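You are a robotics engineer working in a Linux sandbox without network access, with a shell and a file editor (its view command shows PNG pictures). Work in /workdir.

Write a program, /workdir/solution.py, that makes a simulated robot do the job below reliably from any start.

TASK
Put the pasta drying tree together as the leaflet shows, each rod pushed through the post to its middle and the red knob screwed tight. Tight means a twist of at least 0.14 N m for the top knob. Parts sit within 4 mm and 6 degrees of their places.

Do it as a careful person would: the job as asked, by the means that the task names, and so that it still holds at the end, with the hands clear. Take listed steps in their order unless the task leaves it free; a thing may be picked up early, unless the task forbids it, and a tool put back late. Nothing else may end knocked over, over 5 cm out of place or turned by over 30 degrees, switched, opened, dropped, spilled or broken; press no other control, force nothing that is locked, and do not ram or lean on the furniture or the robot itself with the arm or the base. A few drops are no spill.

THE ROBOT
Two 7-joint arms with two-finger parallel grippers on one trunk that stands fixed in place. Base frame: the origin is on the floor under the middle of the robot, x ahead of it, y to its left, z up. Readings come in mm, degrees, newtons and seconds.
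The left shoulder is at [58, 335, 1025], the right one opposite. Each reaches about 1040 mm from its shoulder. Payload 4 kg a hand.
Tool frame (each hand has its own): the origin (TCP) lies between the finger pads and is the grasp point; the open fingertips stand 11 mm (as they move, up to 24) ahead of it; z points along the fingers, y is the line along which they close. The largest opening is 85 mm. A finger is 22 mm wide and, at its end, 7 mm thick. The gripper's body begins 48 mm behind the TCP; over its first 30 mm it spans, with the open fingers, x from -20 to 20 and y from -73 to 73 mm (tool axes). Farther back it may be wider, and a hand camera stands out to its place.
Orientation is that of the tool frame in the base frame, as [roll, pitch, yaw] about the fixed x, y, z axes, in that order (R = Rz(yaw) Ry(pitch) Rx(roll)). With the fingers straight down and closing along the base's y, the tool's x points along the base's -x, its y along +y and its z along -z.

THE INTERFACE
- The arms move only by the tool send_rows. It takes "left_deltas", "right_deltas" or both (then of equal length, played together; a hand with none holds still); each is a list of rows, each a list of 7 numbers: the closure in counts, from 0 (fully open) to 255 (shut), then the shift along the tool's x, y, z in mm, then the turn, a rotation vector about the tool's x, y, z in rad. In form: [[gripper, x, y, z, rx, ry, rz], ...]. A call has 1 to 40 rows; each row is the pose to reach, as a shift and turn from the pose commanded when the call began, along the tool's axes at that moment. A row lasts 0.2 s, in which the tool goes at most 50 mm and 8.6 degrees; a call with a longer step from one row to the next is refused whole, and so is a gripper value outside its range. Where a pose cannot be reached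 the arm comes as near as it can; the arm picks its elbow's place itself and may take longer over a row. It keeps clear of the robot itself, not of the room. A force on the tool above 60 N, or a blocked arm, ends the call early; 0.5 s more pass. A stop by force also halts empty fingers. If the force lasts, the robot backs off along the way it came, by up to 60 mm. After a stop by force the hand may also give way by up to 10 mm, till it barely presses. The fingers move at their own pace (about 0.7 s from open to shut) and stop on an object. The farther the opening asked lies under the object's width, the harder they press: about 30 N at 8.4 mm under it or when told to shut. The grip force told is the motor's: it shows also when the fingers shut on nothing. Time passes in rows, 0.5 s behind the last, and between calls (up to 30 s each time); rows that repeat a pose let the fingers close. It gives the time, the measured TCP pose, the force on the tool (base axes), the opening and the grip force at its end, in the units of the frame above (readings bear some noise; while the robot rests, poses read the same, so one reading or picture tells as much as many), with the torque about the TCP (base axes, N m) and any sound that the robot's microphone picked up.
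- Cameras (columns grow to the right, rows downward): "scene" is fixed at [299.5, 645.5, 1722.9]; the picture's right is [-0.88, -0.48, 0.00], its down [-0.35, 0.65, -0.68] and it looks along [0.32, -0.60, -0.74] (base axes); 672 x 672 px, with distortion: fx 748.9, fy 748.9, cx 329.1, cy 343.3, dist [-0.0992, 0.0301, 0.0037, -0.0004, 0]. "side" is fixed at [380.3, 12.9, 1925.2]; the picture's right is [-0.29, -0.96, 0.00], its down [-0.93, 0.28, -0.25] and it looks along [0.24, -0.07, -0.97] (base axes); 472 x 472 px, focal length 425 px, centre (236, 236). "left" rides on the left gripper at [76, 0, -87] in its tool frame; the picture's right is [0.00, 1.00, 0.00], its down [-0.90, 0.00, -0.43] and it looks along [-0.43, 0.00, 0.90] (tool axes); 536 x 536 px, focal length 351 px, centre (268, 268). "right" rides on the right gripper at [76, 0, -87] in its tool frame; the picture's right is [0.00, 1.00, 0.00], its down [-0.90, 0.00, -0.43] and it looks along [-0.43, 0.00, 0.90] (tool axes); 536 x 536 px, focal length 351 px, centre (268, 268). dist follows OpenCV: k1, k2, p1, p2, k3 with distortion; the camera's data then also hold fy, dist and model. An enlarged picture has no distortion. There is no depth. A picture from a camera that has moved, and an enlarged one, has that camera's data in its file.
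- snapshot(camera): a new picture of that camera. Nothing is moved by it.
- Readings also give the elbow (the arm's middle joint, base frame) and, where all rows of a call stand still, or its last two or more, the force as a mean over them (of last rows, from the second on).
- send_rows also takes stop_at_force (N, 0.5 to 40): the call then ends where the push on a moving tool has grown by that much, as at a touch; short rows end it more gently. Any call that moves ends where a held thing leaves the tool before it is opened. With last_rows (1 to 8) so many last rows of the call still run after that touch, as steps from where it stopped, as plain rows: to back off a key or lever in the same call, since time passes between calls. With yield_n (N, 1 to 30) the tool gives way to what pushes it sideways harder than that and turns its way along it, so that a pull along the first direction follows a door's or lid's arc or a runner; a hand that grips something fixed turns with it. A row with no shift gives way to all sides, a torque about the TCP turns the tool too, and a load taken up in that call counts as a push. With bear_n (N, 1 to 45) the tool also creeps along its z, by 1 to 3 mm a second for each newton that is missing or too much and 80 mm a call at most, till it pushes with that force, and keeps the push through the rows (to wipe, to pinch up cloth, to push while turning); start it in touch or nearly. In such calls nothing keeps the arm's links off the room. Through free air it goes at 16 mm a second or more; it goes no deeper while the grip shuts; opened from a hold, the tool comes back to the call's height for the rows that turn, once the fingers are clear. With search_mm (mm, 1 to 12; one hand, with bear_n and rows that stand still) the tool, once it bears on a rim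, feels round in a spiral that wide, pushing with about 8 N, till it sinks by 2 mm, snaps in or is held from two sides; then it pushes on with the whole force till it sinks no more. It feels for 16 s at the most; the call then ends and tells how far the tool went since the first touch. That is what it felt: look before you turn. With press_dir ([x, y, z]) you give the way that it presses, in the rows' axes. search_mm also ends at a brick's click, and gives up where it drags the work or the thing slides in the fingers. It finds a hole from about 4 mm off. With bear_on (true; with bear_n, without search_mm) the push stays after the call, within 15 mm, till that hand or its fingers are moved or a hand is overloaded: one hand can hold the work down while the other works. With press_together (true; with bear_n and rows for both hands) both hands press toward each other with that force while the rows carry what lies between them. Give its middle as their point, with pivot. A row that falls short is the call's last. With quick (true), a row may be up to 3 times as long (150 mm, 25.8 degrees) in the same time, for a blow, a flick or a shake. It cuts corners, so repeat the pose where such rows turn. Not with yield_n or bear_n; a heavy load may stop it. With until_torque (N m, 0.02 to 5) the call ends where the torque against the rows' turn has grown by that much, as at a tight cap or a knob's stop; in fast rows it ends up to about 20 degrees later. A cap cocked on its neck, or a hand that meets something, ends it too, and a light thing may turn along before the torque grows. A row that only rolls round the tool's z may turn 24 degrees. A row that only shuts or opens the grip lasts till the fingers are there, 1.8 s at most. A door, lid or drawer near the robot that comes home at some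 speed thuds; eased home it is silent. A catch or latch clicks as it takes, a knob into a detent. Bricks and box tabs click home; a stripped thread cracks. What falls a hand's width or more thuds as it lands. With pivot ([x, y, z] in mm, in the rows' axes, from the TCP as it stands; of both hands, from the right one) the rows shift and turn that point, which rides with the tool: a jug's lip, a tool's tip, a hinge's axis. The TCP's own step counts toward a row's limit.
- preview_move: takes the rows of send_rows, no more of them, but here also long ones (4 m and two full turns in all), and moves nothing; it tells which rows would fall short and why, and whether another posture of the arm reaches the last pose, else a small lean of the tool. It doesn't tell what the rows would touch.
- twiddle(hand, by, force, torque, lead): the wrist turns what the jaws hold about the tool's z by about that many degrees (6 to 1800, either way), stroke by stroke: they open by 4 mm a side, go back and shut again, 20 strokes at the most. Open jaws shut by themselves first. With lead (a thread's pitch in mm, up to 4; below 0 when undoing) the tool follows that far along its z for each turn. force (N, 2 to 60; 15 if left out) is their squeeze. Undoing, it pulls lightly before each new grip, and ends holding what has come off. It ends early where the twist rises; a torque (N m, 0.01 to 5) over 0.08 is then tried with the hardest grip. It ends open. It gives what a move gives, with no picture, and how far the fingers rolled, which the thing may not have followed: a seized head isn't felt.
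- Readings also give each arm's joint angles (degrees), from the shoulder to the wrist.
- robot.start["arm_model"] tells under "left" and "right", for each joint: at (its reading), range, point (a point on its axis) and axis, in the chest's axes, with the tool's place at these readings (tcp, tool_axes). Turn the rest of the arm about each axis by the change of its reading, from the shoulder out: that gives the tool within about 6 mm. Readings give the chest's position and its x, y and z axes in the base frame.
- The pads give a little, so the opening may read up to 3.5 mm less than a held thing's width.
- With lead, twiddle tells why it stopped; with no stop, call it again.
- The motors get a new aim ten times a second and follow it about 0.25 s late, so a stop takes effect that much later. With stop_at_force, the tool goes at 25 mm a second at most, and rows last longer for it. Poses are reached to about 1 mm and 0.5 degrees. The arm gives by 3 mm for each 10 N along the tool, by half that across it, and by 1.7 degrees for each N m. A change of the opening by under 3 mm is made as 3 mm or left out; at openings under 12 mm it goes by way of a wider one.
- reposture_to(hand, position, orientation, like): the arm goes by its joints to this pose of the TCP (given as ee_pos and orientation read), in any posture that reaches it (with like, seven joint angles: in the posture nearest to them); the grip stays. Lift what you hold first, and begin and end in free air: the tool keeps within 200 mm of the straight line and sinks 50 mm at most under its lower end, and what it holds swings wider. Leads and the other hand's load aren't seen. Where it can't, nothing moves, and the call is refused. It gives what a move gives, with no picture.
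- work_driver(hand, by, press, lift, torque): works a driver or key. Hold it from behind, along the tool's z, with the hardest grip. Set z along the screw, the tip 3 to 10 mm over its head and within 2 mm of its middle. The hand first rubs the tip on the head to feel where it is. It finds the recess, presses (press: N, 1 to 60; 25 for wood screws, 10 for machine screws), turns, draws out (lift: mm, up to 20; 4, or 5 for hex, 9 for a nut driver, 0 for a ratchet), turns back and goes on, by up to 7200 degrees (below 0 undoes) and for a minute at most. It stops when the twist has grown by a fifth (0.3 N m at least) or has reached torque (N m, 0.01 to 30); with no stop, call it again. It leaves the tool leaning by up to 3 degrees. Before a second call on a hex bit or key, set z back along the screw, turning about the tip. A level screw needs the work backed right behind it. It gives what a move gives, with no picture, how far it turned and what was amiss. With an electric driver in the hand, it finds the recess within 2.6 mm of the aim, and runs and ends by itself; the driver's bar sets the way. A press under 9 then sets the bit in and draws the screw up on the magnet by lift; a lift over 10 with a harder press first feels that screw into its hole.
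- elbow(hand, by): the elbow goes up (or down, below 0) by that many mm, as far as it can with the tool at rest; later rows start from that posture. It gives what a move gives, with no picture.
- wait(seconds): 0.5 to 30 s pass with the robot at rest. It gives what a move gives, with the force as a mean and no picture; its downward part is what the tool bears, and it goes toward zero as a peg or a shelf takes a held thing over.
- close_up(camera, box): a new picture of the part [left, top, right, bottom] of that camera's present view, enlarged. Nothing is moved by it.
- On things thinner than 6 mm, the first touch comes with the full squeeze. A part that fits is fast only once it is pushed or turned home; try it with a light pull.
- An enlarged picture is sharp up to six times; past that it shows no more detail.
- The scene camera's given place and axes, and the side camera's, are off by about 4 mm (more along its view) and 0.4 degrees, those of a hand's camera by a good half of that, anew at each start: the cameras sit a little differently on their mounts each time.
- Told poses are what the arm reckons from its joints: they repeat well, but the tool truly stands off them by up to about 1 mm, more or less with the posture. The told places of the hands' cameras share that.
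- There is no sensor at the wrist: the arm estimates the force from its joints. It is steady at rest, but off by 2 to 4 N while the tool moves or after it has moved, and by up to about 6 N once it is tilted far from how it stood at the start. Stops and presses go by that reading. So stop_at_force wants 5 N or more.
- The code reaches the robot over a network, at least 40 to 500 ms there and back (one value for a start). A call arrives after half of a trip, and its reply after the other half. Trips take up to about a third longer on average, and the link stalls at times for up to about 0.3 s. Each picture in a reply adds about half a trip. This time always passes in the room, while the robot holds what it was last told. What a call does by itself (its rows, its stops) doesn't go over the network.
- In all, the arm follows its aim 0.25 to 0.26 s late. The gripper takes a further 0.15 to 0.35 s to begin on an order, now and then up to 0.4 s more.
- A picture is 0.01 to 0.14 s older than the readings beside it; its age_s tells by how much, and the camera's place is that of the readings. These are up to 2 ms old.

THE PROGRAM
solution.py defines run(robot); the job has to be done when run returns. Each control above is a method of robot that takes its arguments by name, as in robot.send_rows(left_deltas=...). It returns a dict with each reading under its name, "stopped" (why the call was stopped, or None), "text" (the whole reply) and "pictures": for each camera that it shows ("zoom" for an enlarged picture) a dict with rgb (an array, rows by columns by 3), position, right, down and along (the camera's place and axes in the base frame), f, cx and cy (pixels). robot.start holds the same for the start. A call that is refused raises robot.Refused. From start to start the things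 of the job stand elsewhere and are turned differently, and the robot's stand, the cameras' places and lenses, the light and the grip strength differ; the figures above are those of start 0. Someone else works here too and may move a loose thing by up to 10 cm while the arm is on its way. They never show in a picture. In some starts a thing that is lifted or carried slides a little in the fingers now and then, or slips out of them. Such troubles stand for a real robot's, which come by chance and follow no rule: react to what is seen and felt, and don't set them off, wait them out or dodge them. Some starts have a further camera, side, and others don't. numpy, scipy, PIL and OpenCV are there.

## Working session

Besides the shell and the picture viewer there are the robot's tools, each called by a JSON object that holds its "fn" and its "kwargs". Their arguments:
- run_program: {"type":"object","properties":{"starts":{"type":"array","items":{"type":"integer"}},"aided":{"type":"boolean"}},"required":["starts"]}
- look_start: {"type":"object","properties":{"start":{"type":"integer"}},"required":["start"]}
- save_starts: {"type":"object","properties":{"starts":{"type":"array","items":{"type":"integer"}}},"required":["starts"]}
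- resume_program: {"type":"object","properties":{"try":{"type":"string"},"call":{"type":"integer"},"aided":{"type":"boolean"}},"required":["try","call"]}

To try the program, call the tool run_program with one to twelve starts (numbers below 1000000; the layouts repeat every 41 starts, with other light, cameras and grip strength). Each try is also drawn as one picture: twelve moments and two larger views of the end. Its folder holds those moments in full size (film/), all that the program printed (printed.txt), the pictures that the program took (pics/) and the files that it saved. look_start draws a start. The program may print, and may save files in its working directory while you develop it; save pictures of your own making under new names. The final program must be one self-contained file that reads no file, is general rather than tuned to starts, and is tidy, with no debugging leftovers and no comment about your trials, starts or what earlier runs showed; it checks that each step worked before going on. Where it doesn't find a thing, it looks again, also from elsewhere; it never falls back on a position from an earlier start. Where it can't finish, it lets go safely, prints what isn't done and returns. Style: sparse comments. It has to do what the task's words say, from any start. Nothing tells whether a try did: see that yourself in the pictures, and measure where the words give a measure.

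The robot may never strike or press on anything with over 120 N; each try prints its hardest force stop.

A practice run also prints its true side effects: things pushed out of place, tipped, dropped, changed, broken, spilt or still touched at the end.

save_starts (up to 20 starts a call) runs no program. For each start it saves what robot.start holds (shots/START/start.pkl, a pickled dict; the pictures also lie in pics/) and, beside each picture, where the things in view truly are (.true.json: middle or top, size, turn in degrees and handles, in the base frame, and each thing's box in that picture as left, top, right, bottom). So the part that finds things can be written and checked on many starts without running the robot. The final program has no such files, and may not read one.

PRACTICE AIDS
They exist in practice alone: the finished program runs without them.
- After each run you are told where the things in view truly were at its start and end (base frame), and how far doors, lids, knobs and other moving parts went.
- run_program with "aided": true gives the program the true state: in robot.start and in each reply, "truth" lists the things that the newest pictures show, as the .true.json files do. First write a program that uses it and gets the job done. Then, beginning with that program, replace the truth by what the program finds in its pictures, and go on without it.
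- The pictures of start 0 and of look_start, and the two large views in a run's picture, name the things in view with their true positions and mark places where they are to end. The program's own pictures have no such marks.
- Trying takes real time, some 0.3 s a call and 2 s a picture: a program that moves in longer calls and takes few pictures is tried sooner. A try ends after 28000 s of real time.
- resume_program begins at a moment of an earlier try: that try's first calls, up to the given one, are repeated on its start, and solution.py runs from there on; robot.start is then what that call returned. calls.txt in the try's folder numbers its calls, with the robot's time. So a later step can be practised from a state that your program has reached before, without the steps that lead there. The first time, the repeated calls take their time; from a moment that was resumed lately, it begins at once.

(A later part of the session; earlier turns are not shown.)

View /workdir/pics/a.png

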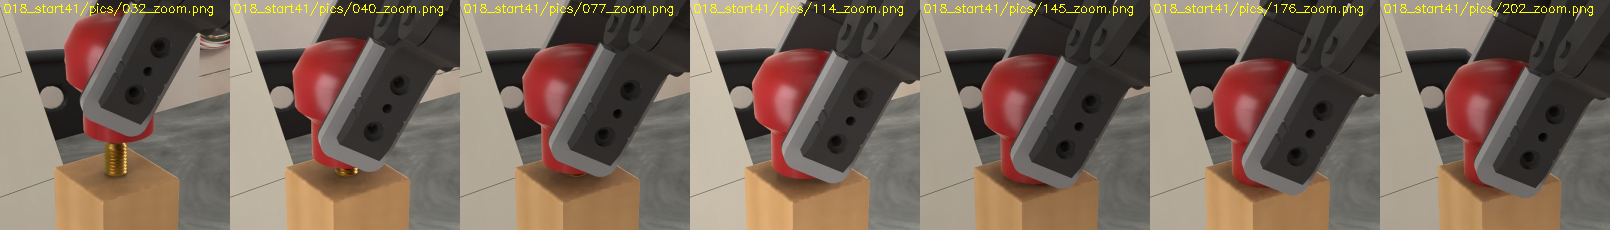

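```bash
cd /workdir; ls; ls dev runs shots | head -120; cat dev/base.py
```

```text
dev
pics
runs
shots
solution.py
start0
dev:
__pycache__
base.py
k0.py
k1.py
m.py
t2.py
t3.py
tab.py

runs:
002_start0
004_start0
005_start0
006_start0
007_start0
008_start0
009_start0
010_start0
011_start0
012_start0
013_start0
014_start0
015_start0
016_start0
017_start0
018_start41
018_start82

shots:
0
1
10
11
12
13
14
15
16
17
18
19
2
3
4
41
42
43
44
45
46
47
48
49
5
50
51
52
53
54
55
56
57
58
59
6
60
7
8
9
import numpy as np, cv2, pickle
from scipy.spatial.transform import Rotation as Rot
from scipy.optimize import least_squares
np.set_printoptions(precision=2, suppress=True, linewidth=160)
UP=np.array([0,0,1.])
def unit(v):
    v=np.asarray(v,float); return v/np.linalg.norm(v)
def rot(axis,deg): return Rot.from_rotvec(unit(axis)*np.radians(deg)).as_matrix()
def heading(deg): return np.array([np.cos(np.radians(deg)),np.sin(np.radians(deg)),0])
def pose(p,R):
    T=np.eye(4); T[:3,:3]=R; T[:3,3]=p; return T
def frame(z,x):
    z=unit(z); x=unit(np.asarray(x,float)-np.dot(x,z)*z); return np.column_stack([x,np.cross(z,x),z])
def shifted(T,d):
    T=T.copy(); T[:3,3]+=d; return T
def interp(A,B,t):
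    r=Rot.from_matrix(A[:3,:3].T@B[:3,:3]).as_rotvec()
    return pose(A[:3,3]+(B[:3,3]-A[:3,3])*t,A[:3,:3]@Rot.from_rotvec(r*t).as_matrix())
def dist(A,B):
    return np.linalg.norm(A[:3,3]-B[:3,3]),np.degrees(Rot.from_matrix(A[:3,:3].T@B[:3,:3]).magnitude())
class Bot:
    def __init__(s,robot,grip=(0,0)):
        s.r=robot; s.last=dict(robot.start); s.grip={'left':grip[0],'right':grip[1]}; s.cmd={h:s.T(h) for h in('left','right')}
    def upd(s,r):
        s.last.update(r); return r
    def T(s,h): return pose(s.last[h+'_ee_pos'],Rot.from_euler('xyz',s.last[h+'_orientation'],degrees=True).as_matrix())
    def rows(s,h,Ts,g=None):
        A=np.linalg.inv(s.cmd[h]); out=[]
        for T in Ts:
            D=A@T; out.append([s.grip[h] if g is None else g,*map(float,D[:3,3]),*map(float,Rot.from_matrix(D[:3,:3]).as_rotvec())])
        return out
    def move(s,h,*Ts,step=40,turn=7,**kw):
        A=s.cmd[h]; P=[]
        for B in Ts:
            d,a=dist(A,B); n=max(1,int(np.ceil(max(d/step,a/turn))))
            P+=[interp(A,B,(i+1)/n) for i in range(n)]; A=B
        for i in range(0,len(P),40):
            r=s.upd(s.r.send_rows(**{h+'_deltas':s.rows(h,P[i:i+40])},**kw))
            s.cmd[h]=s.T(h) if r['stopped'] else P[i:i+40][-1]
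            if r['stopped']: break
        s.say(h,'move',Ts[-1]); return r
    def say(s,h,tag='',T=None):
        L=s.last
        print(f"{tag} {h[0]} t={L['time']} p={L[h+'_ee_pos']} err={np.r_[s.T(h)[:3,3]-T[:3,3],np.degrees(Rot.from_matrix(s.T(h)[:3,:3]@T[:3,:3].T).as_rotvec())].round(1).tolist() if T is not None else ''} F={L[h+'_wrist_force']} M={L[h+'_ft_torque']} gap={L[h+'_finger_gap']} gf={L[h+'_finger_force']} q={np.round(L[h+'_joint angles']).astype(int).tolist()} {L['stopped'] or ''}".replace(', ',','))
        extra=[l for l in L['text'].split('\n') if not l.startswith(('time','left_','right_','chest','left joints','right joints'))]
        if extra: print('    ',extra)
    def jaw(s,h,g,n=1):
        s.grip[h]=g; r=s.upd(s.r.send_rows(**{h+'_deltas':[[g,0,0,0,0,0,0]]*n})); s.say(h,'jaw'); return r
    def repost(s,h,T,like=None):
        kw={} if like is None else {'like':[float(v) for v in like]}
        r=s.upd(s.r.reposture_to(hand=h,position=T[:3,3].tolist(),orientation=Rot.from_matrix(T[:3,:3]).as_euler('xyz',degrees=True).tolist(),**kw)); s.cmd[h]=T; s.say(h,'repost',T); return r
    def wait(s,h,t): s.upd(s.r.wait(seconds=t)); s.say(h,'wait',s.cmd[h])
    def snap(s,c): return s.r.snapshot(camera=c)['pictures'][c]
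    def zoom(s,c,box): return s.r.close_up(camera=c,box=[float(v) for v in box])['pictures']['zoom']
    def zoom_at(s,c,P,half):
        if c in('left','right'):
            T=s.T(c); p=(np.linalg.inv(T)@np.r_[P,1])[:3]-[76,0,-87]; z=p@[-.4305,0,.9026]
            u,v=268+351.3*p[1]/z,268+351.3*(p@[-.9026,0,-.4305])/z; r=351.3*half/z
        else:
            pic=s.r.start['pictures'][c]; u,v=project(pic,P); r=pic['f']*half/((P-pic['position'])@pic['along'])
        n=536 if c in('left','right') else pic['rgb'].shape[0]; r=min(r,n/2); u,v=np.clip([u,v],r,n-r)
        return s.zoom(c,[u-r,v-r,u+r,v+r])
def project(c,P):
    d=np.asarray(P,float)-c['position']; z=d@c['along']; x=d@c['right']/z; y=d@c['down']/z
    if 'dist' in c:
        k1,k2,p1,p2,k3=c['dist']; r2=x*x+y*y; g=1+k1*r2+k2*r2*r2+k3*r2**3
        x,y=x*g+2*p1*x*y+p2*(r2+2*x*x),y*g+p1*(r2+2*y*y)+2*p2*x*y
    return np.stack([c['cx']+c['f']*x,c['cy']+c.get('fy',c['f'])*y],-1)
def look_pose(target,d,along,down):
    along=unit(along); down=unit(np.asarray(down,float)-np.dot(down,along)*along); right=np.cross(down,along)
    C=np.column_stack([right,down,along]); Ct=np.array([[0,1,0],[-.9026,0,-.4305],[-.4305,0,.9026]]).T
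    R=C@Ct.T
    return pose(np.asarray(target,float)-along*d-R@[76,0,-87],R)
def thing(robot,name): return [t for t in robot.start['truth'] if t['name']==name]
def load(path):
    import json
    c=json.load(open(path[:-4]+'.json')); c={k:(np.array(v) if isinstance(v,list) else v) for k,v in c.items()}
    c['rgb']=cv2.imread(path)[...,::-1].copy(); return c
def rectify(c,O,U,V,ur,vr,res):
    u=np.arange(ur[0],ur[1],res); v=np.arange(vr[0],vr[1],res)
    P=np.asarray(O,float)+u[None,:,None]*np.asarray(U,float)+v[:,None,None]*np.asarray(V,float)
    uv=project(c,P).astype(np.float32)-0.5
    return cv2.remap(c['rgb'],uv[...,0],uv[...,1],cv2.INTER_LINEAR)
def grid(im,ur,vr,res,step):
    im=im[...,::-1].copy(); ov=im.copy()
    for u in np.arange(np.ceil(ur[0]/step)*step,ur[1],step):
        x=int(round((u-ur[0])/res)); cv2.line(ov,(x,0),(x,im.shape[0]),(255,255,0) if u else (0,0,255)); cv2.putText(im,str(int(u)),(x+1,10),0,.35,(0,255,0)); cv2.putText(ov,str(int(u)),(x+1,10),0,.35,(0,255,0))
    for v in np.arange(np.ceil(vr[0]/step)*step,vr[1],step):
        y=int(round((v-vr[0])/res)); cv2.line(ov,(0,y),(im.shape[1],y),(255,255,0) if v else (0,0,255)); cv2.putText(im,str(int(v)),(1,y-1),0,.35,(0,255,0)); cv2.putText(ov,str(int(v)),(1,y-1),0,.35,(0,255,0))
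    return cv2.addWeighted(im,.65,ov,.35,0)
LIM=np.array([[-175,175],[-126,126],[-175,175],[2,145],[-175,175],[-117,117],[-175,175.]])
SIGN={'left':np.array([-1,1,1,1,1,1,1.]),'right':np.array([1,1,-1,1,-1,1,-1.])}
SH={'left':np.array([60,332,1024.7]),'right':np.array([60,-332,1024.7])}
L1,L2,L3=420.8,314.4,309.5
def ik(h,T,n=72):
    R=T[:3,:3]@np.diag([-1,-1,1.]); W=T[:3,3]-L3*T[:3,2]; d=W-SH[h]; D=np.linalg.norm(d)
    c=(D*D-L1*L1-L2*L2)/(2*L1*L2)
    if abs(c)>=1: return np.zeros((0,7)),np.zeros((0,3))
    q4=np.arccos(c); a=d/D; e1=unit(UP-a[2]*a); e2=np.cross(a,e1)
    psi=np.linspace(-np.pi,np.pi,n,endpoint=False); k=(L1*L1+D*D-L2*L2)/(2*D); r=np.sqrt(L1*L1-k*k)
    E=k*a+r*(np.cos(psi)[:,None]*e1+np.sin(psi)[:,None]*e2)
    u=E/L1; f=(d-E)/L2; y=np.cross(u,f); y/=np.linalg.norm(y,axis=1)[:,None]
    R3=np.stack([np.cross(y,u),y,u],-1); R4=np.stack([np.cross(y,f),y,f],-1)
    def zyz(M): return np.stack([np.arctan2(M[:,1,2],M[:,0,2]),np.arccos(np.clip(M[:,2,2],-1,1)),np.arctan2(M[:,2,1],-M[:,2,0])],-1)
    A=zyz(R3); B=zyz(R4.transpose(0,2,1)@R); out=[]
    flip=lambda X:X*[1,-1,1]+[np.pi,0,np.pi]
    for Bb in (B,flip(B)):
        out.append(np.column_stack([A,np.full(n,q4),Bb]))
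    Q=(np.degrees(np.vstack(out))*SIGN[h]+180)%360-180
    return Q,np.vstack([E,E])+SH[h]
def margin(Q): return np.minimum(Q-LIM[:,0],LIM[:,1]-Q).min(-1)
def best_q(h,T,near=None):
    Q,E=ik(h,T)
    if not len(Q): return None
    sc=np.minimum(margin(Q),35)+0.03*(E[:,2]-1000)-0.05*np.abs(Q[:,[4,6]]).sum(1)
    if near is not None: sc-=0.05*np.abs(Q-near).sum(1)
    return Q[np.argmax(sc)]
def goto(b,h,T):
    q=best_q(h,T); print('like',q); return b.repost(h,T,q)
def stance(p,hd,pitch,roll=0):
    hv=heading(hd); R=frame(hv*np.cos(np.radians(pitch))-UP*np.sin(np.radians(pitch)),hv*np.sin(np.radians(pitch))+UP*np.cos(np.radians(pitch)))
    return pose(p,rot(hv,roll)@R)
def counts(gap): return int(np.clip(round((85-gap)/85*255),0,255))
def fk(h,q):
    a=np.radians(np.asarray(q,float)*SIGN[h]); Z=lambda t:rot(UP,np.degrees(t)); Y=lambda t:rot([0,1,0],np.degrees(t))
    R=Z(a[0])@Y(a[1])@Z(a[2]); E=SH[h]+L1*R[:,2]; R=R@Y(a[3]); W=E+L2*R[:,2]; R=R@Z(a[4])@Y(a[5])@Z(a[6])
    return pose(W+L3*R[:,2],R@np.diag([-1,-1,1.]))
def goto(b,h,T,q=None):
    q0=np.array(b.last[h+'_joint angles'])
    if q is None: q=best_q(h,T,q0)
    print('like',q, 'lowest',min(fk(h,q0+(q-q0)*t)[2,3] for t in np.linspace(0,1,20)))
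    n=int(np.ceil(np.abs(q-q0).max()/70))
    for i in range(1,n):
        qi=q0+(q-q0)*i/n; b.repost(h,fk(h,qi),qi)
    return b.repost(h,T,q)
```

```bash
cd /workdir; cat solution.py; cat dev/tab.py dev/m.py; cat shots/0/pics/*side*.true.json | head -150; ls shots/0 shots/0/pics
```

```text
import sys,os; sys.path.insert(0,'/workdir/dev')
from base import *
def run(robot):
    b=Bot(robot)
    u=heading(-7.6); P0=np.array([670,135,766.])-130.3*heading(-7)+1.0*heading(83)
    G=stance(P0+120*u+[0,0,11],-7.6,90)
    b.grip['left']=counts(58)
    goto(b,'right',stance([600,-330,980],20,60))
    goto(b,'left',shifted(G,[0,0,150]))
    b.move('left',shifted(G,[0,0,40])); b.move('left',G,step=15)
    b.jaw('left',255)
    Tg=b.T('left'); post=pose(P0,frame(u,-UP)); H=np.linalg.inv(Tg)@post
    b.move('left',shifted(G,[0,0,130]),step=30)
    C=np.array([675.7,-66.3,746])
    def at(dz): return pose(C+[0,0,dz],frame(UP,heading(-1)))@np.linalg.inv(H)
    b.move('left',at(80),step=30,turn=6)
    if b.last['left_finger_gap']<30: return
    b.move('left',at(32),step=15); b.move('left',at(-2),step=2,stop_at_force=8)
    b.jaw('left',0)
    b.move('left',shifted(b.cmd['left'],[-120,0,0]),shifted(b.cmd['left'],[-200,80,150]))
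    goto(b,'left',look_pose(C+[0,0,260],290,heading(-35)-.45*UP,-UP))
    K=np.array([788,-235,774.]); b.grip['right']=counts(52)
    def hold(P,hd): T=stance(P,hd,62); return shifted(T,-8*T[:3,2])
    G=hold(K,8)
    b.move('right',shifted(G,[-30,-50,150]),shifted(G,[0,0,40]))
    b.move('right',G,step=15); b.jaw('right',255)
    b.move('right',shifted(G,[0,0,50]),step=10)
    b.move('right',shifted(G,[-120,0,290]),hold(C+[0,0,262+24+20],65),step=25)
    if b.last['right_finger_gap']<30: return
    P=C+[-1,-.8,262+24-5]
    b.move('right',hold(P+[0,0,10],65),step=5)
    b.zoom_at('left',C+[0,0,270],40)
    b.move('right',hold(P,65),step=.7,stop_at_force=6)
    def kn():
        r=b.r.snapshot(camera='scene'); print([(t['name'][:4],t['centre'],t['yaw'],t['tilt']) for t in r['truth'] if t['name'] in('top knob','marble foot')])
    for i in range(30):
        if b.last['right_finger_gap']<30: return
        dz=-min(i*.3,8)
        b.move('right',*[hold(P+[0,0,dz-.3*a/-90],65+a) for a in np.linspace(0,-90,14)[1:]],turn=8)
        b.jaw('right',counts(48))
        b.move('right',*[hold(P+[0,0,dz-.3],65+a) for a in np.linspace(-90,0,14)[1:]],turn=8)
        kn()
        if i%6==0 or i==29: b.zoom_at('left',C+[0,0,270],40)
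        if i<29: b.jaw('right',255)
import json,glob,pickle,numpy as np
def truth(s):
    T=[]
    for f in sorted(glob.glob(f'/workdir/shots/{s}/pics/*.true.json')):
        for t in json.load(open(f))['things']:
            if not any(u['name']==t['name'] and u['centre']==t['centre'] for u in T): T.append(t)
    return T
if __name__=='__main__':
  names=set()
  for s in list(range(20))+[41,42,43,44]:
    T=truth(s); st=pickle.load(open(f'shots/{s}/start.pkl','rb'))
    names|={(t['name'],tuple(t['size'])) for t in T}
    print(s,' '.join(f"{t['name'][:6]}{[int(c) for c in t['centre']]}{int(t['yaw'])}".replace(' ','') for t in T if t['name']!='drying rod'), len([t for t in T if t['name']=='drying rod']))
    print('     L',np.round(st['left_ee_pos']).astype(int),np.round(st['left_orientation']).astype(int),'R',np.round(st['right_ee_pos']).astype(int),np.round(st['right_orientation']).astype(int),'cam',st['pictures']['scene']['position'].astype(int),st['pictures']['scene']['f'],st['pictures']['left']['f'],'side' in st['pictures'])
  print(names)
  print(st.keys()); print({k:v for k,v in st['pictures']['scene'].items() if k!='rgb'})
import sys,cv2,numpy as np
def mont(files,out,cols=4,size=400,label=True):
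    ims=[]
    for f in files:
        im=cv2.imread(f) if isinstance(f,str) else f
        if im is None: im=np.zeros((size,size,3),np.uint8)
        im=cv2.resize(im,(size,size),interpolation=cv2.INTER_AREA)
        if label and isinstance(f,str): cv2.putText(im,'/'.join(f.split('/')[-3:])[-34:],(3,12),0,0.4,(0,255,255),1)
        ims.append(im)
    while len(ims)%cols: ims.append(np.zeros((size,size,3),np.uint8))
    cv2.imwrite(out,np.vstack([np.hstack(ims[i:i+cols]) for i in range(0,len(ims),cols)]))
if __name__=='__main__':
    mont(sys.argv[4:],sys.argv[1],int(sys.argv[2]),int(sys.argv[3]))
{"time_s": 0.0, "things": [{"name": "marble foot", "centre": [676.0, -66.0, 755.0], "size": [160.0, 160.0, 30.0], "yaw": 89.0, "tilt": 0, "foot_top_z": [740.0, 770.0], "box": [199, 202, 268, 271]}, {"name": "drilled post", "centre": [670.0, 135.0, 766.0], "size": [32.0, 32.0, 262.0], "yaw": -97.0, "tilt": 90, "foot_top_z": [750.0, 782.0], "box": [153, 212, 177, 305]}, {"name": "drying rod", "centre": [696.0, 336.0, 769.0], "size": [10.0, 10.0, 280.0], "yaw": -97.0, "tilt": 90, "foot_top_z": [764.0, 774.0], "box": [86, 220, 97, 319]}, {"name": "drying rod", "centre": [690.0, 292.0, 769.0], "size": [10.0, 10.0, 280.0], "yaw": -97.0, "tilt": 90, "foot_top_z": [764.0, 774.0], "box": [102, 218, 114, 317]}, {"name": "drying rod", "centre": [684.0, 247.0, 769.0], "size": [10.0, 10.0, 280.0], "yaw": -97.0, "tilt": 90, "foot_top_z": [764.0, 774.0], "box": [118, 215, 130, 314]}, {"name": "drying rod", "centre": [678.0, 202.0, 769.0], "size": [10.0, 10.0, 280.0], "yaw": -97.0, "tilt": 90, "foot_top_z": [764.0, 774.0], "box": [133, 213, 147, 311]}, {"name": "drying rod", "centre": [691.0, -425.0, 769.0], "size": [10.0, 10.0, 280.0], "yaw": -90.0, "tilt": 90, "foot_top_z": [764.0, 774.0], "box":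 [333, 153, 364, 226]}, {"name": "drying rod", "centre": [690.0, -380.0, 769.0], "size": [10.0, 10.0, 280.0], "yaw": -90.0, "tilt": 90, "foot_top_z": [764.0, 774.0], "box": [318, 157, 348, 229]}, {"name": "drying rod", "centre": [690.0, -335.0, 769.0], "size": [10.0, 10.0, 280.0], "yaw": -90.0, "tilt": 90, "foot_top_z": [764.0, 774.0], "box": [304, 161, 339, 251]}, {"name": "drying rod", "centre": [690.0, -290.0, 769.0], "size": [10.0, 10.0, 280.0], "yaw": -90.0, "tilt": 90, "foot_top_z": [764.0, 774.0], "box": [290, 165, 324, 255]}, {"name": "top knob", "centre": [788.0, -235.0, 770.0], "size": [36.0, 36.0, 40.0], "yaw": 163.0, "tilt": 0, "foot_top_z": [750.0, 790.0], "box": [272, 176, 284, 190]}, {"name": "rod board", "centre": [690.0, -320.0, 755.0], "size": [260.0, 300.0, 30.0], "yaw": -90.0, "tilt": 0, "foot_top_z": [740.0, 770.0], "box": [257, 152, 367, 270]}]}shots/0:
pics
start.pkl

shots/0/pics:
000_left.json
000_left.png
000_left.true.json
000_right.json
000_right.png
000_right.true.json
000_scene.json
000_scene.png
000_scene.true.json
000_side.json
000_side.png
000_side.true.json
```

```bash
cd /workdir; python3 dev/tab.py | cut -c1-260; python3 dev/m.py /tmp/a.png 2 640 start0/pics/000_scene.png start0/pics/000_side.png start0/pics/000_left.png start0/pics/000_right.png
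```

```text
0 marble[676,-66,755]89 drille[670,135,766]-97 topkn[788,-235,770]163 rodbo[690,-320,755]-90 8
     L [ 438  616 1043] [-180    0 -180] R [ 476 -263 1040] [180   0 180] cam [ 299  645 1722] 748.9 351.3 True
1 marble[735,-43,755]-80 drille[687,140,766]-87 topkn[618,-192,760]102 rodbo[697,-341,755]-90 postb[682,238,755]-87 8
     L [ 438  139 1078] [ 180    0 -180] R [ 542 -316  990] [-180    0 -180] cam [ 390  662 1443] 616.4 351.3 True
2 marble[731,-10,755]-32 drille[731,200,766]-88 topkn[653,-185,770]-94 rodbo[724,-294,755]-91 8
     L [ 438  141 1069] [-180    0 -180] R [ 500 -214 1038] [-180    0 -180] cam [ 437  552 1630] 572.4 351.3 True
3 marble[711,64,755]-81 drille[734,250,766]-86 topkn[718,-164,770]93 postb[726,348,755]-86 8
     L [ 489  238 1053] [-180    0  180] R [ 317 -564 1059] [180   0 180] cam [ 481  632 1751] 589.5 351.3 True
4 marble[787,-152,755]157 drille[736,27,766]-95 topkn[666,-296,770]23 postb[743,125,755]-95 8
     L [ 538   72 1068] [-180    0  180] R [ 432 -329 1074] [ 180    0 -180] cam [ 505 -671 1642] 562.8 351.3 True
5 marble[689,-41,755]-162 drille[707,143,766]-91 topkn[608,-240,770]-53 rodbo[690,-326,755]-89 8
     L [ 335  543 1060] [-180    0  180] R [ 453 -300 1052] [-180    0 -180] cam [ 466  752 1689] 683.3 351.3 True
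6 marble[693,-59,755]31 drille[739,125,766]-93 topkn[645,-230,770]-134 rodbo[724,-341,755]-95 8
     L [ 440  614 1057] [180   0 180] R [ 477 -262 1074] [-180    0 -180] cam [ 354  710 1707] 785.1 351.3 True
7 marble[719,58,755]-34 drille[688,245,766]-88 topkn[772,-72,758]-149 rodbo[683,-250,755]-82 postb[684,343,755]-88 8
     L [ 431  158 1052] [-180    0  180] R [ 512 -182 1003] [-180    0  180] cam [ 482  592 1710] 528.7 351.3 True
8 marble[664,-14,755]-89 drille[696,140,766]-93 topkn[728,-154,760]-141 rodbo[681,-303,755]-90 postb[701,237,755]-93 8
     L [ 433  156 1076] [ 180    0 -180] R [ 463 -285 1044] [ 180    0 -180] cam [ 372  466 1627] 620.4 351.3 True
9 marble[698,-95,755]4 drille[692,91,766]-89 topkn[597,-263,770]-103 rodbo[678,-394,755]-95 postb[689,189,755]-89 8
     L [ 454   75 1076] [180   0 180] R [ 498 -376  988] [-180    0  180] cam [ 606 -829 1551] 594.7 351.3 True
10 marble[714,-6,755]44 drille[688,204,766]-87 topkn[716,-214,770]-7 postb[682,302,755]-87 rodbo[673,-292,755]-92 8
     L [ 531  253 1018] [-180    0  180] R [ 499 -215 1060] [-180    0  180] cam [  31 -840 2239] 826.0 351.3 True
11 marble[652,-100,755]69 drille[699,86,766]-92 topkn[769,-162,757]107 rodbo[689,-384,755]-101 postb[702,184,755]-92 8
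     L [ 437  143 1060] [ 180    0 -180] R [ 466 -280 1073] [180   0 180] cam [ 454 -862 1415] 606.0 351.3 True
12 marble[735,-51,755]-126 drille[689,159,766]-88 topkn[758,-226,770]-127 postb[685,257,755]-88 8
     L [ 445  115 1042] [180   0 180] R [ 370 -688 1002] [180   0 180] cam [ 392 -946 1582] 756.2 351.3 True
13 marble[688,61,755]-76 drille[673,220,766]-94 topkn[712,-121,760]-124 postb[680,318,755]-94 rodbo[677,-276,755]-88 8
     L [ 499  216 1035] [-180    0  180] R [ 440 -132 1091] [180   0 180] cam [ 567  819 1463] 611.7 351.3 True
14 marble[667,67,755]-91 drille[686,222,766]-96 topkn[639,-131,760]172 rodbo[674,-278,755]-88 8
     L [ 415  199 1083] [180   0 180] R [ 438 -137 1089] [ 180    0 -180] cam [ 500 -699 1569] 583.7 351.3 True
15 marble[654,-17,755]-94 drille[690,136,766]-93 topkn[714,-130,760]-25 rodbo[695,-333,755]-92 8
     L [ 431  624 1038] [180   0 180] R [ 482 -251 1008] [-180    0  180] cam [  34  635 2052] 826.0 351.3 True
16 marble[700,48,755]75 drille[679,220,766]-99 topkn[638,-128,770]39 rodbo[701,-239,755]-92 postb[693,317,755]-99 8
     L [ 478  258 1053] [-180    0  180] R [ 485 -244 1038] [ 180    0 -180] cam [1183  -54 1680] 525.4 351.3 True
17 marble[729,-111,755]111 drille[705,110,766]-85 topkn[562,-287,770]124 rodbo[674,-393,755]-86 postb[695,207,755]-85 8
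     L [ 527  134 1022] [-180    0 -180] R [ 521 -349 1009] [ 180    0 -180] cam [ 488 -891 1428] 621.6 351.3 True
18 marble[686,57,755]-69 drille[682,214,766]-89 topkn[746,-144,770]-97 rodbo[677,-249,755]-92 postb[680,312,755]-89 8
     L [ 428  168 1078] [-180    0 -180] R [ 510 -188 1001] [-180    0  180] cam [ 369  500 1677] 564.7 351.3 True
19 marble[650,-146,755]62 drille[676,13,766]-89 topkn[632,-339,770]70 postb[674,111,755]-89 rodbo[693,-461,755]-95 8
     L [ 543   12 1065] [180   0 180] R [ 432 -331 1081] [180   0 180] cam [ 503 -811 1615] 572.6 351.3 True
41 marble[676,-66,755]89 drille[670,135,766]-97 topkn[788,-235,770]163 postb[682,232,755]-97 rodbo[690,-320,755]-90 8
     L [ 516  169 1037] [-180    0  180] R [ 463 -286 1053] [-180    0  180] cam [ 438 -575 1639] 570.2 351.3 True
42 marble[735,-43,755]-80 drille[687,140,766]-87 topkn[618,-192,760]102 postb[682,238,755]-87 rodbo[697,-341,755]-90 8
     L [ 531  115 1012] [-180    0  180] R [ 457 -295 1026] [180   0 180] cam [ 495 -719 1540] 588.7 351.3 True
43 marble[731,-10,755]-32 drille[731,200,766]-88 topkn[653,-185,770]-94 rodbo[724,-294,755]-91 postb[727,298,755]-88 8
     L [ 497  220 1039] [-180    0  180] R [ 506 -200 1009] [-180    0 -180] cam [ 482 -625 1580] 583.3 351.3 True
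44 marble[711,64,755]-81 drille[734,250,766]-86 topkn[718,-164,770]93 rodbo[753,-271,755]-86 postb[726,348,755]-86 8
     L [ 482  253 1023] [180   0 180] R [ 515 -174 1002] [-180    0  180] cam [ 334  752 1952] 748.6 351.3 True
{('top knob', (36.0, 36.0, 40.0)), ('drying rod', (10.0, 10.0, 280.0)), ('rod board', (260.0, 300.0, 30.0)), ('marble foot', (160.0, 160.0, 30.0)), ('drilled post', (32.0, 32.0, 262.0)), ('post board', (260.0, 300.0, 30.0))}
dict_keys(['stopped', 'text', 'time', 'left_ee_pos', 'left_orientation', 'left_wrist_force', 'left_ft_torque', 'left_finger_gap', 'left_finger_force', 'left_joint angles', 'left_elbow', 'right_ee_pos', 'right_orientation', 'right_wrist_force', 'right_ft_torque
{'position': array([ 334.9,  752. , 1952.5]), 'right': array([-0.8754, -0.4834,  0.    ]), 'down': array([-0.3958,  0.7167, -0.5742]), 'along': array([ 0.2776, -0.5026, -0.8187]), 'f': 748.6, 'cx': 329.1, 'cy': 343.3, 'fy': 748.6, 'dist': array([-0.0992,  0.03
```

View /tmp/a.png

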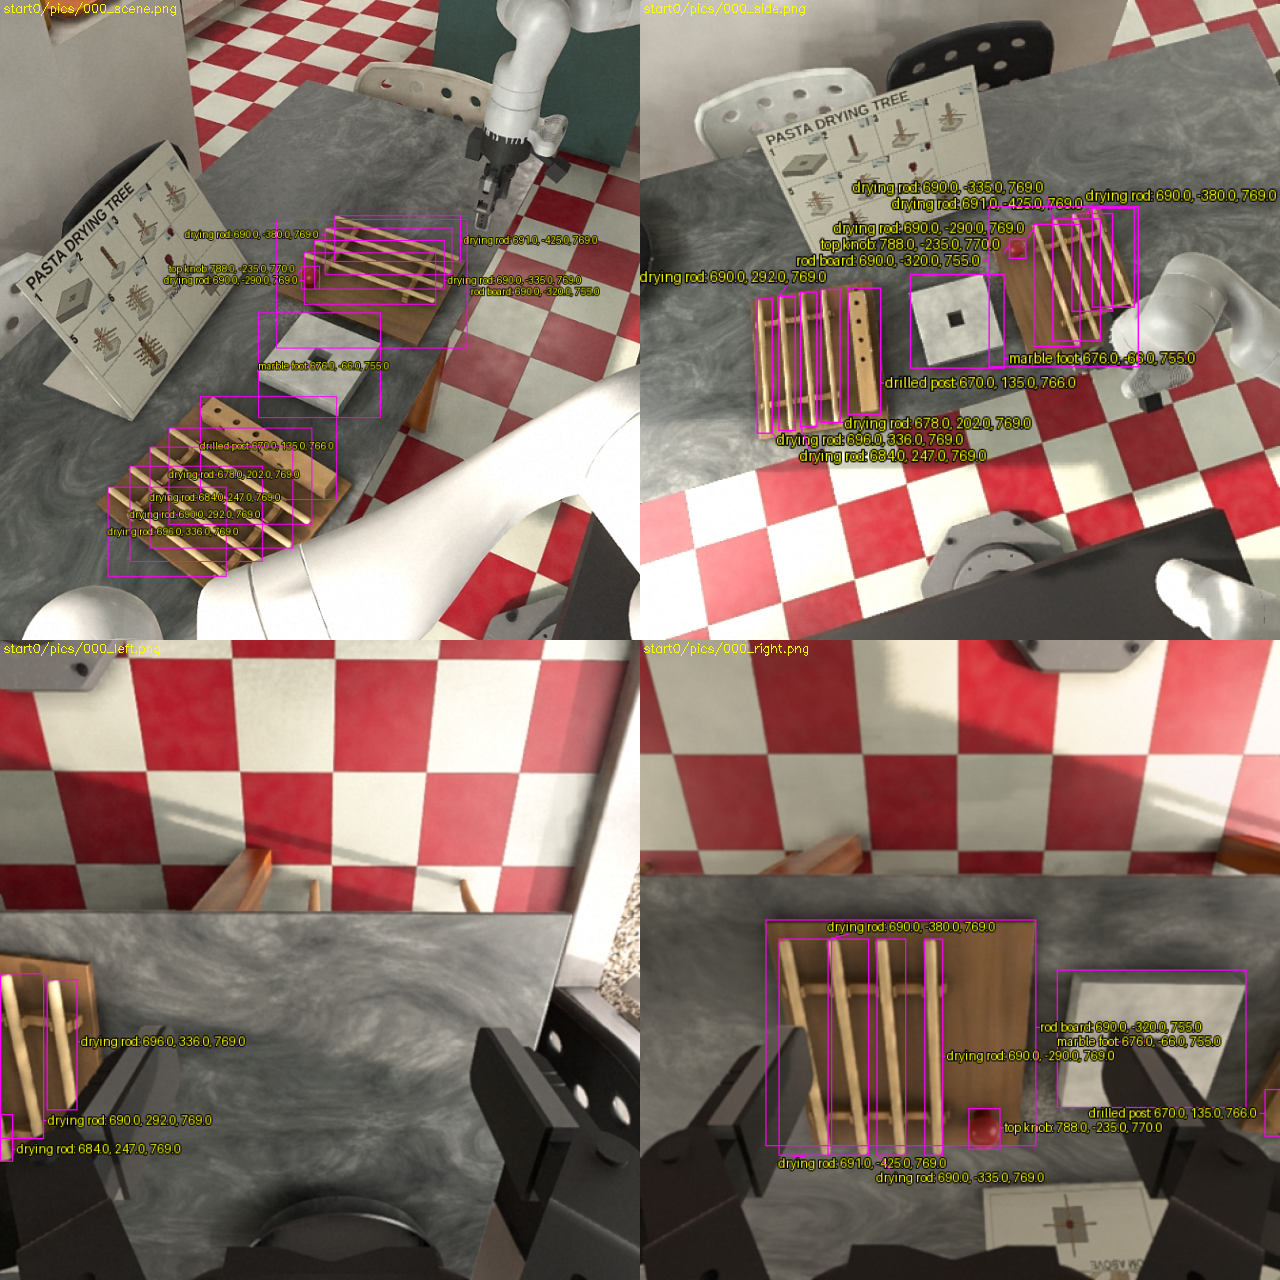

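```bash
cd /workdir; python3 dev/m.py /tmp/a.png 5 330 $(for s in 0 1 2 3 4 5 6 7 8 9 10 11 12 13 14 15 16 17 18 19; do echo shots/$s/pics/000_right.png; done); ls runs/002_start0/pics runs/004_start0/pics | head -40
```

```text
runs/002_start0/pics:
000_left.json
000_left.png
000_right.json
000_right.png
000_scene.json
000_scene.png
000_side.json
000_side.png
001_zoom.json
001_zoom.png
002_zoom.json
002_zoom.png
003_zoom.json
003_zoom.png
004_zoom.json
004_zoom.png
005_zoom.json
005_zoom.png
006_zoom.json
006_zoom.png
007_zoom.json
007_zoom.png
008_zoom.json
008_zoom.png
009_zoom.json
009_zoom.png

runs/004_start0/pics:
000_left.json
000_left.png
000_right.json
000_right.png
000_scene.json
000_scene.png
000_side.json
000_side.png
002_left.json
002_left.png
003_zoom.json
```

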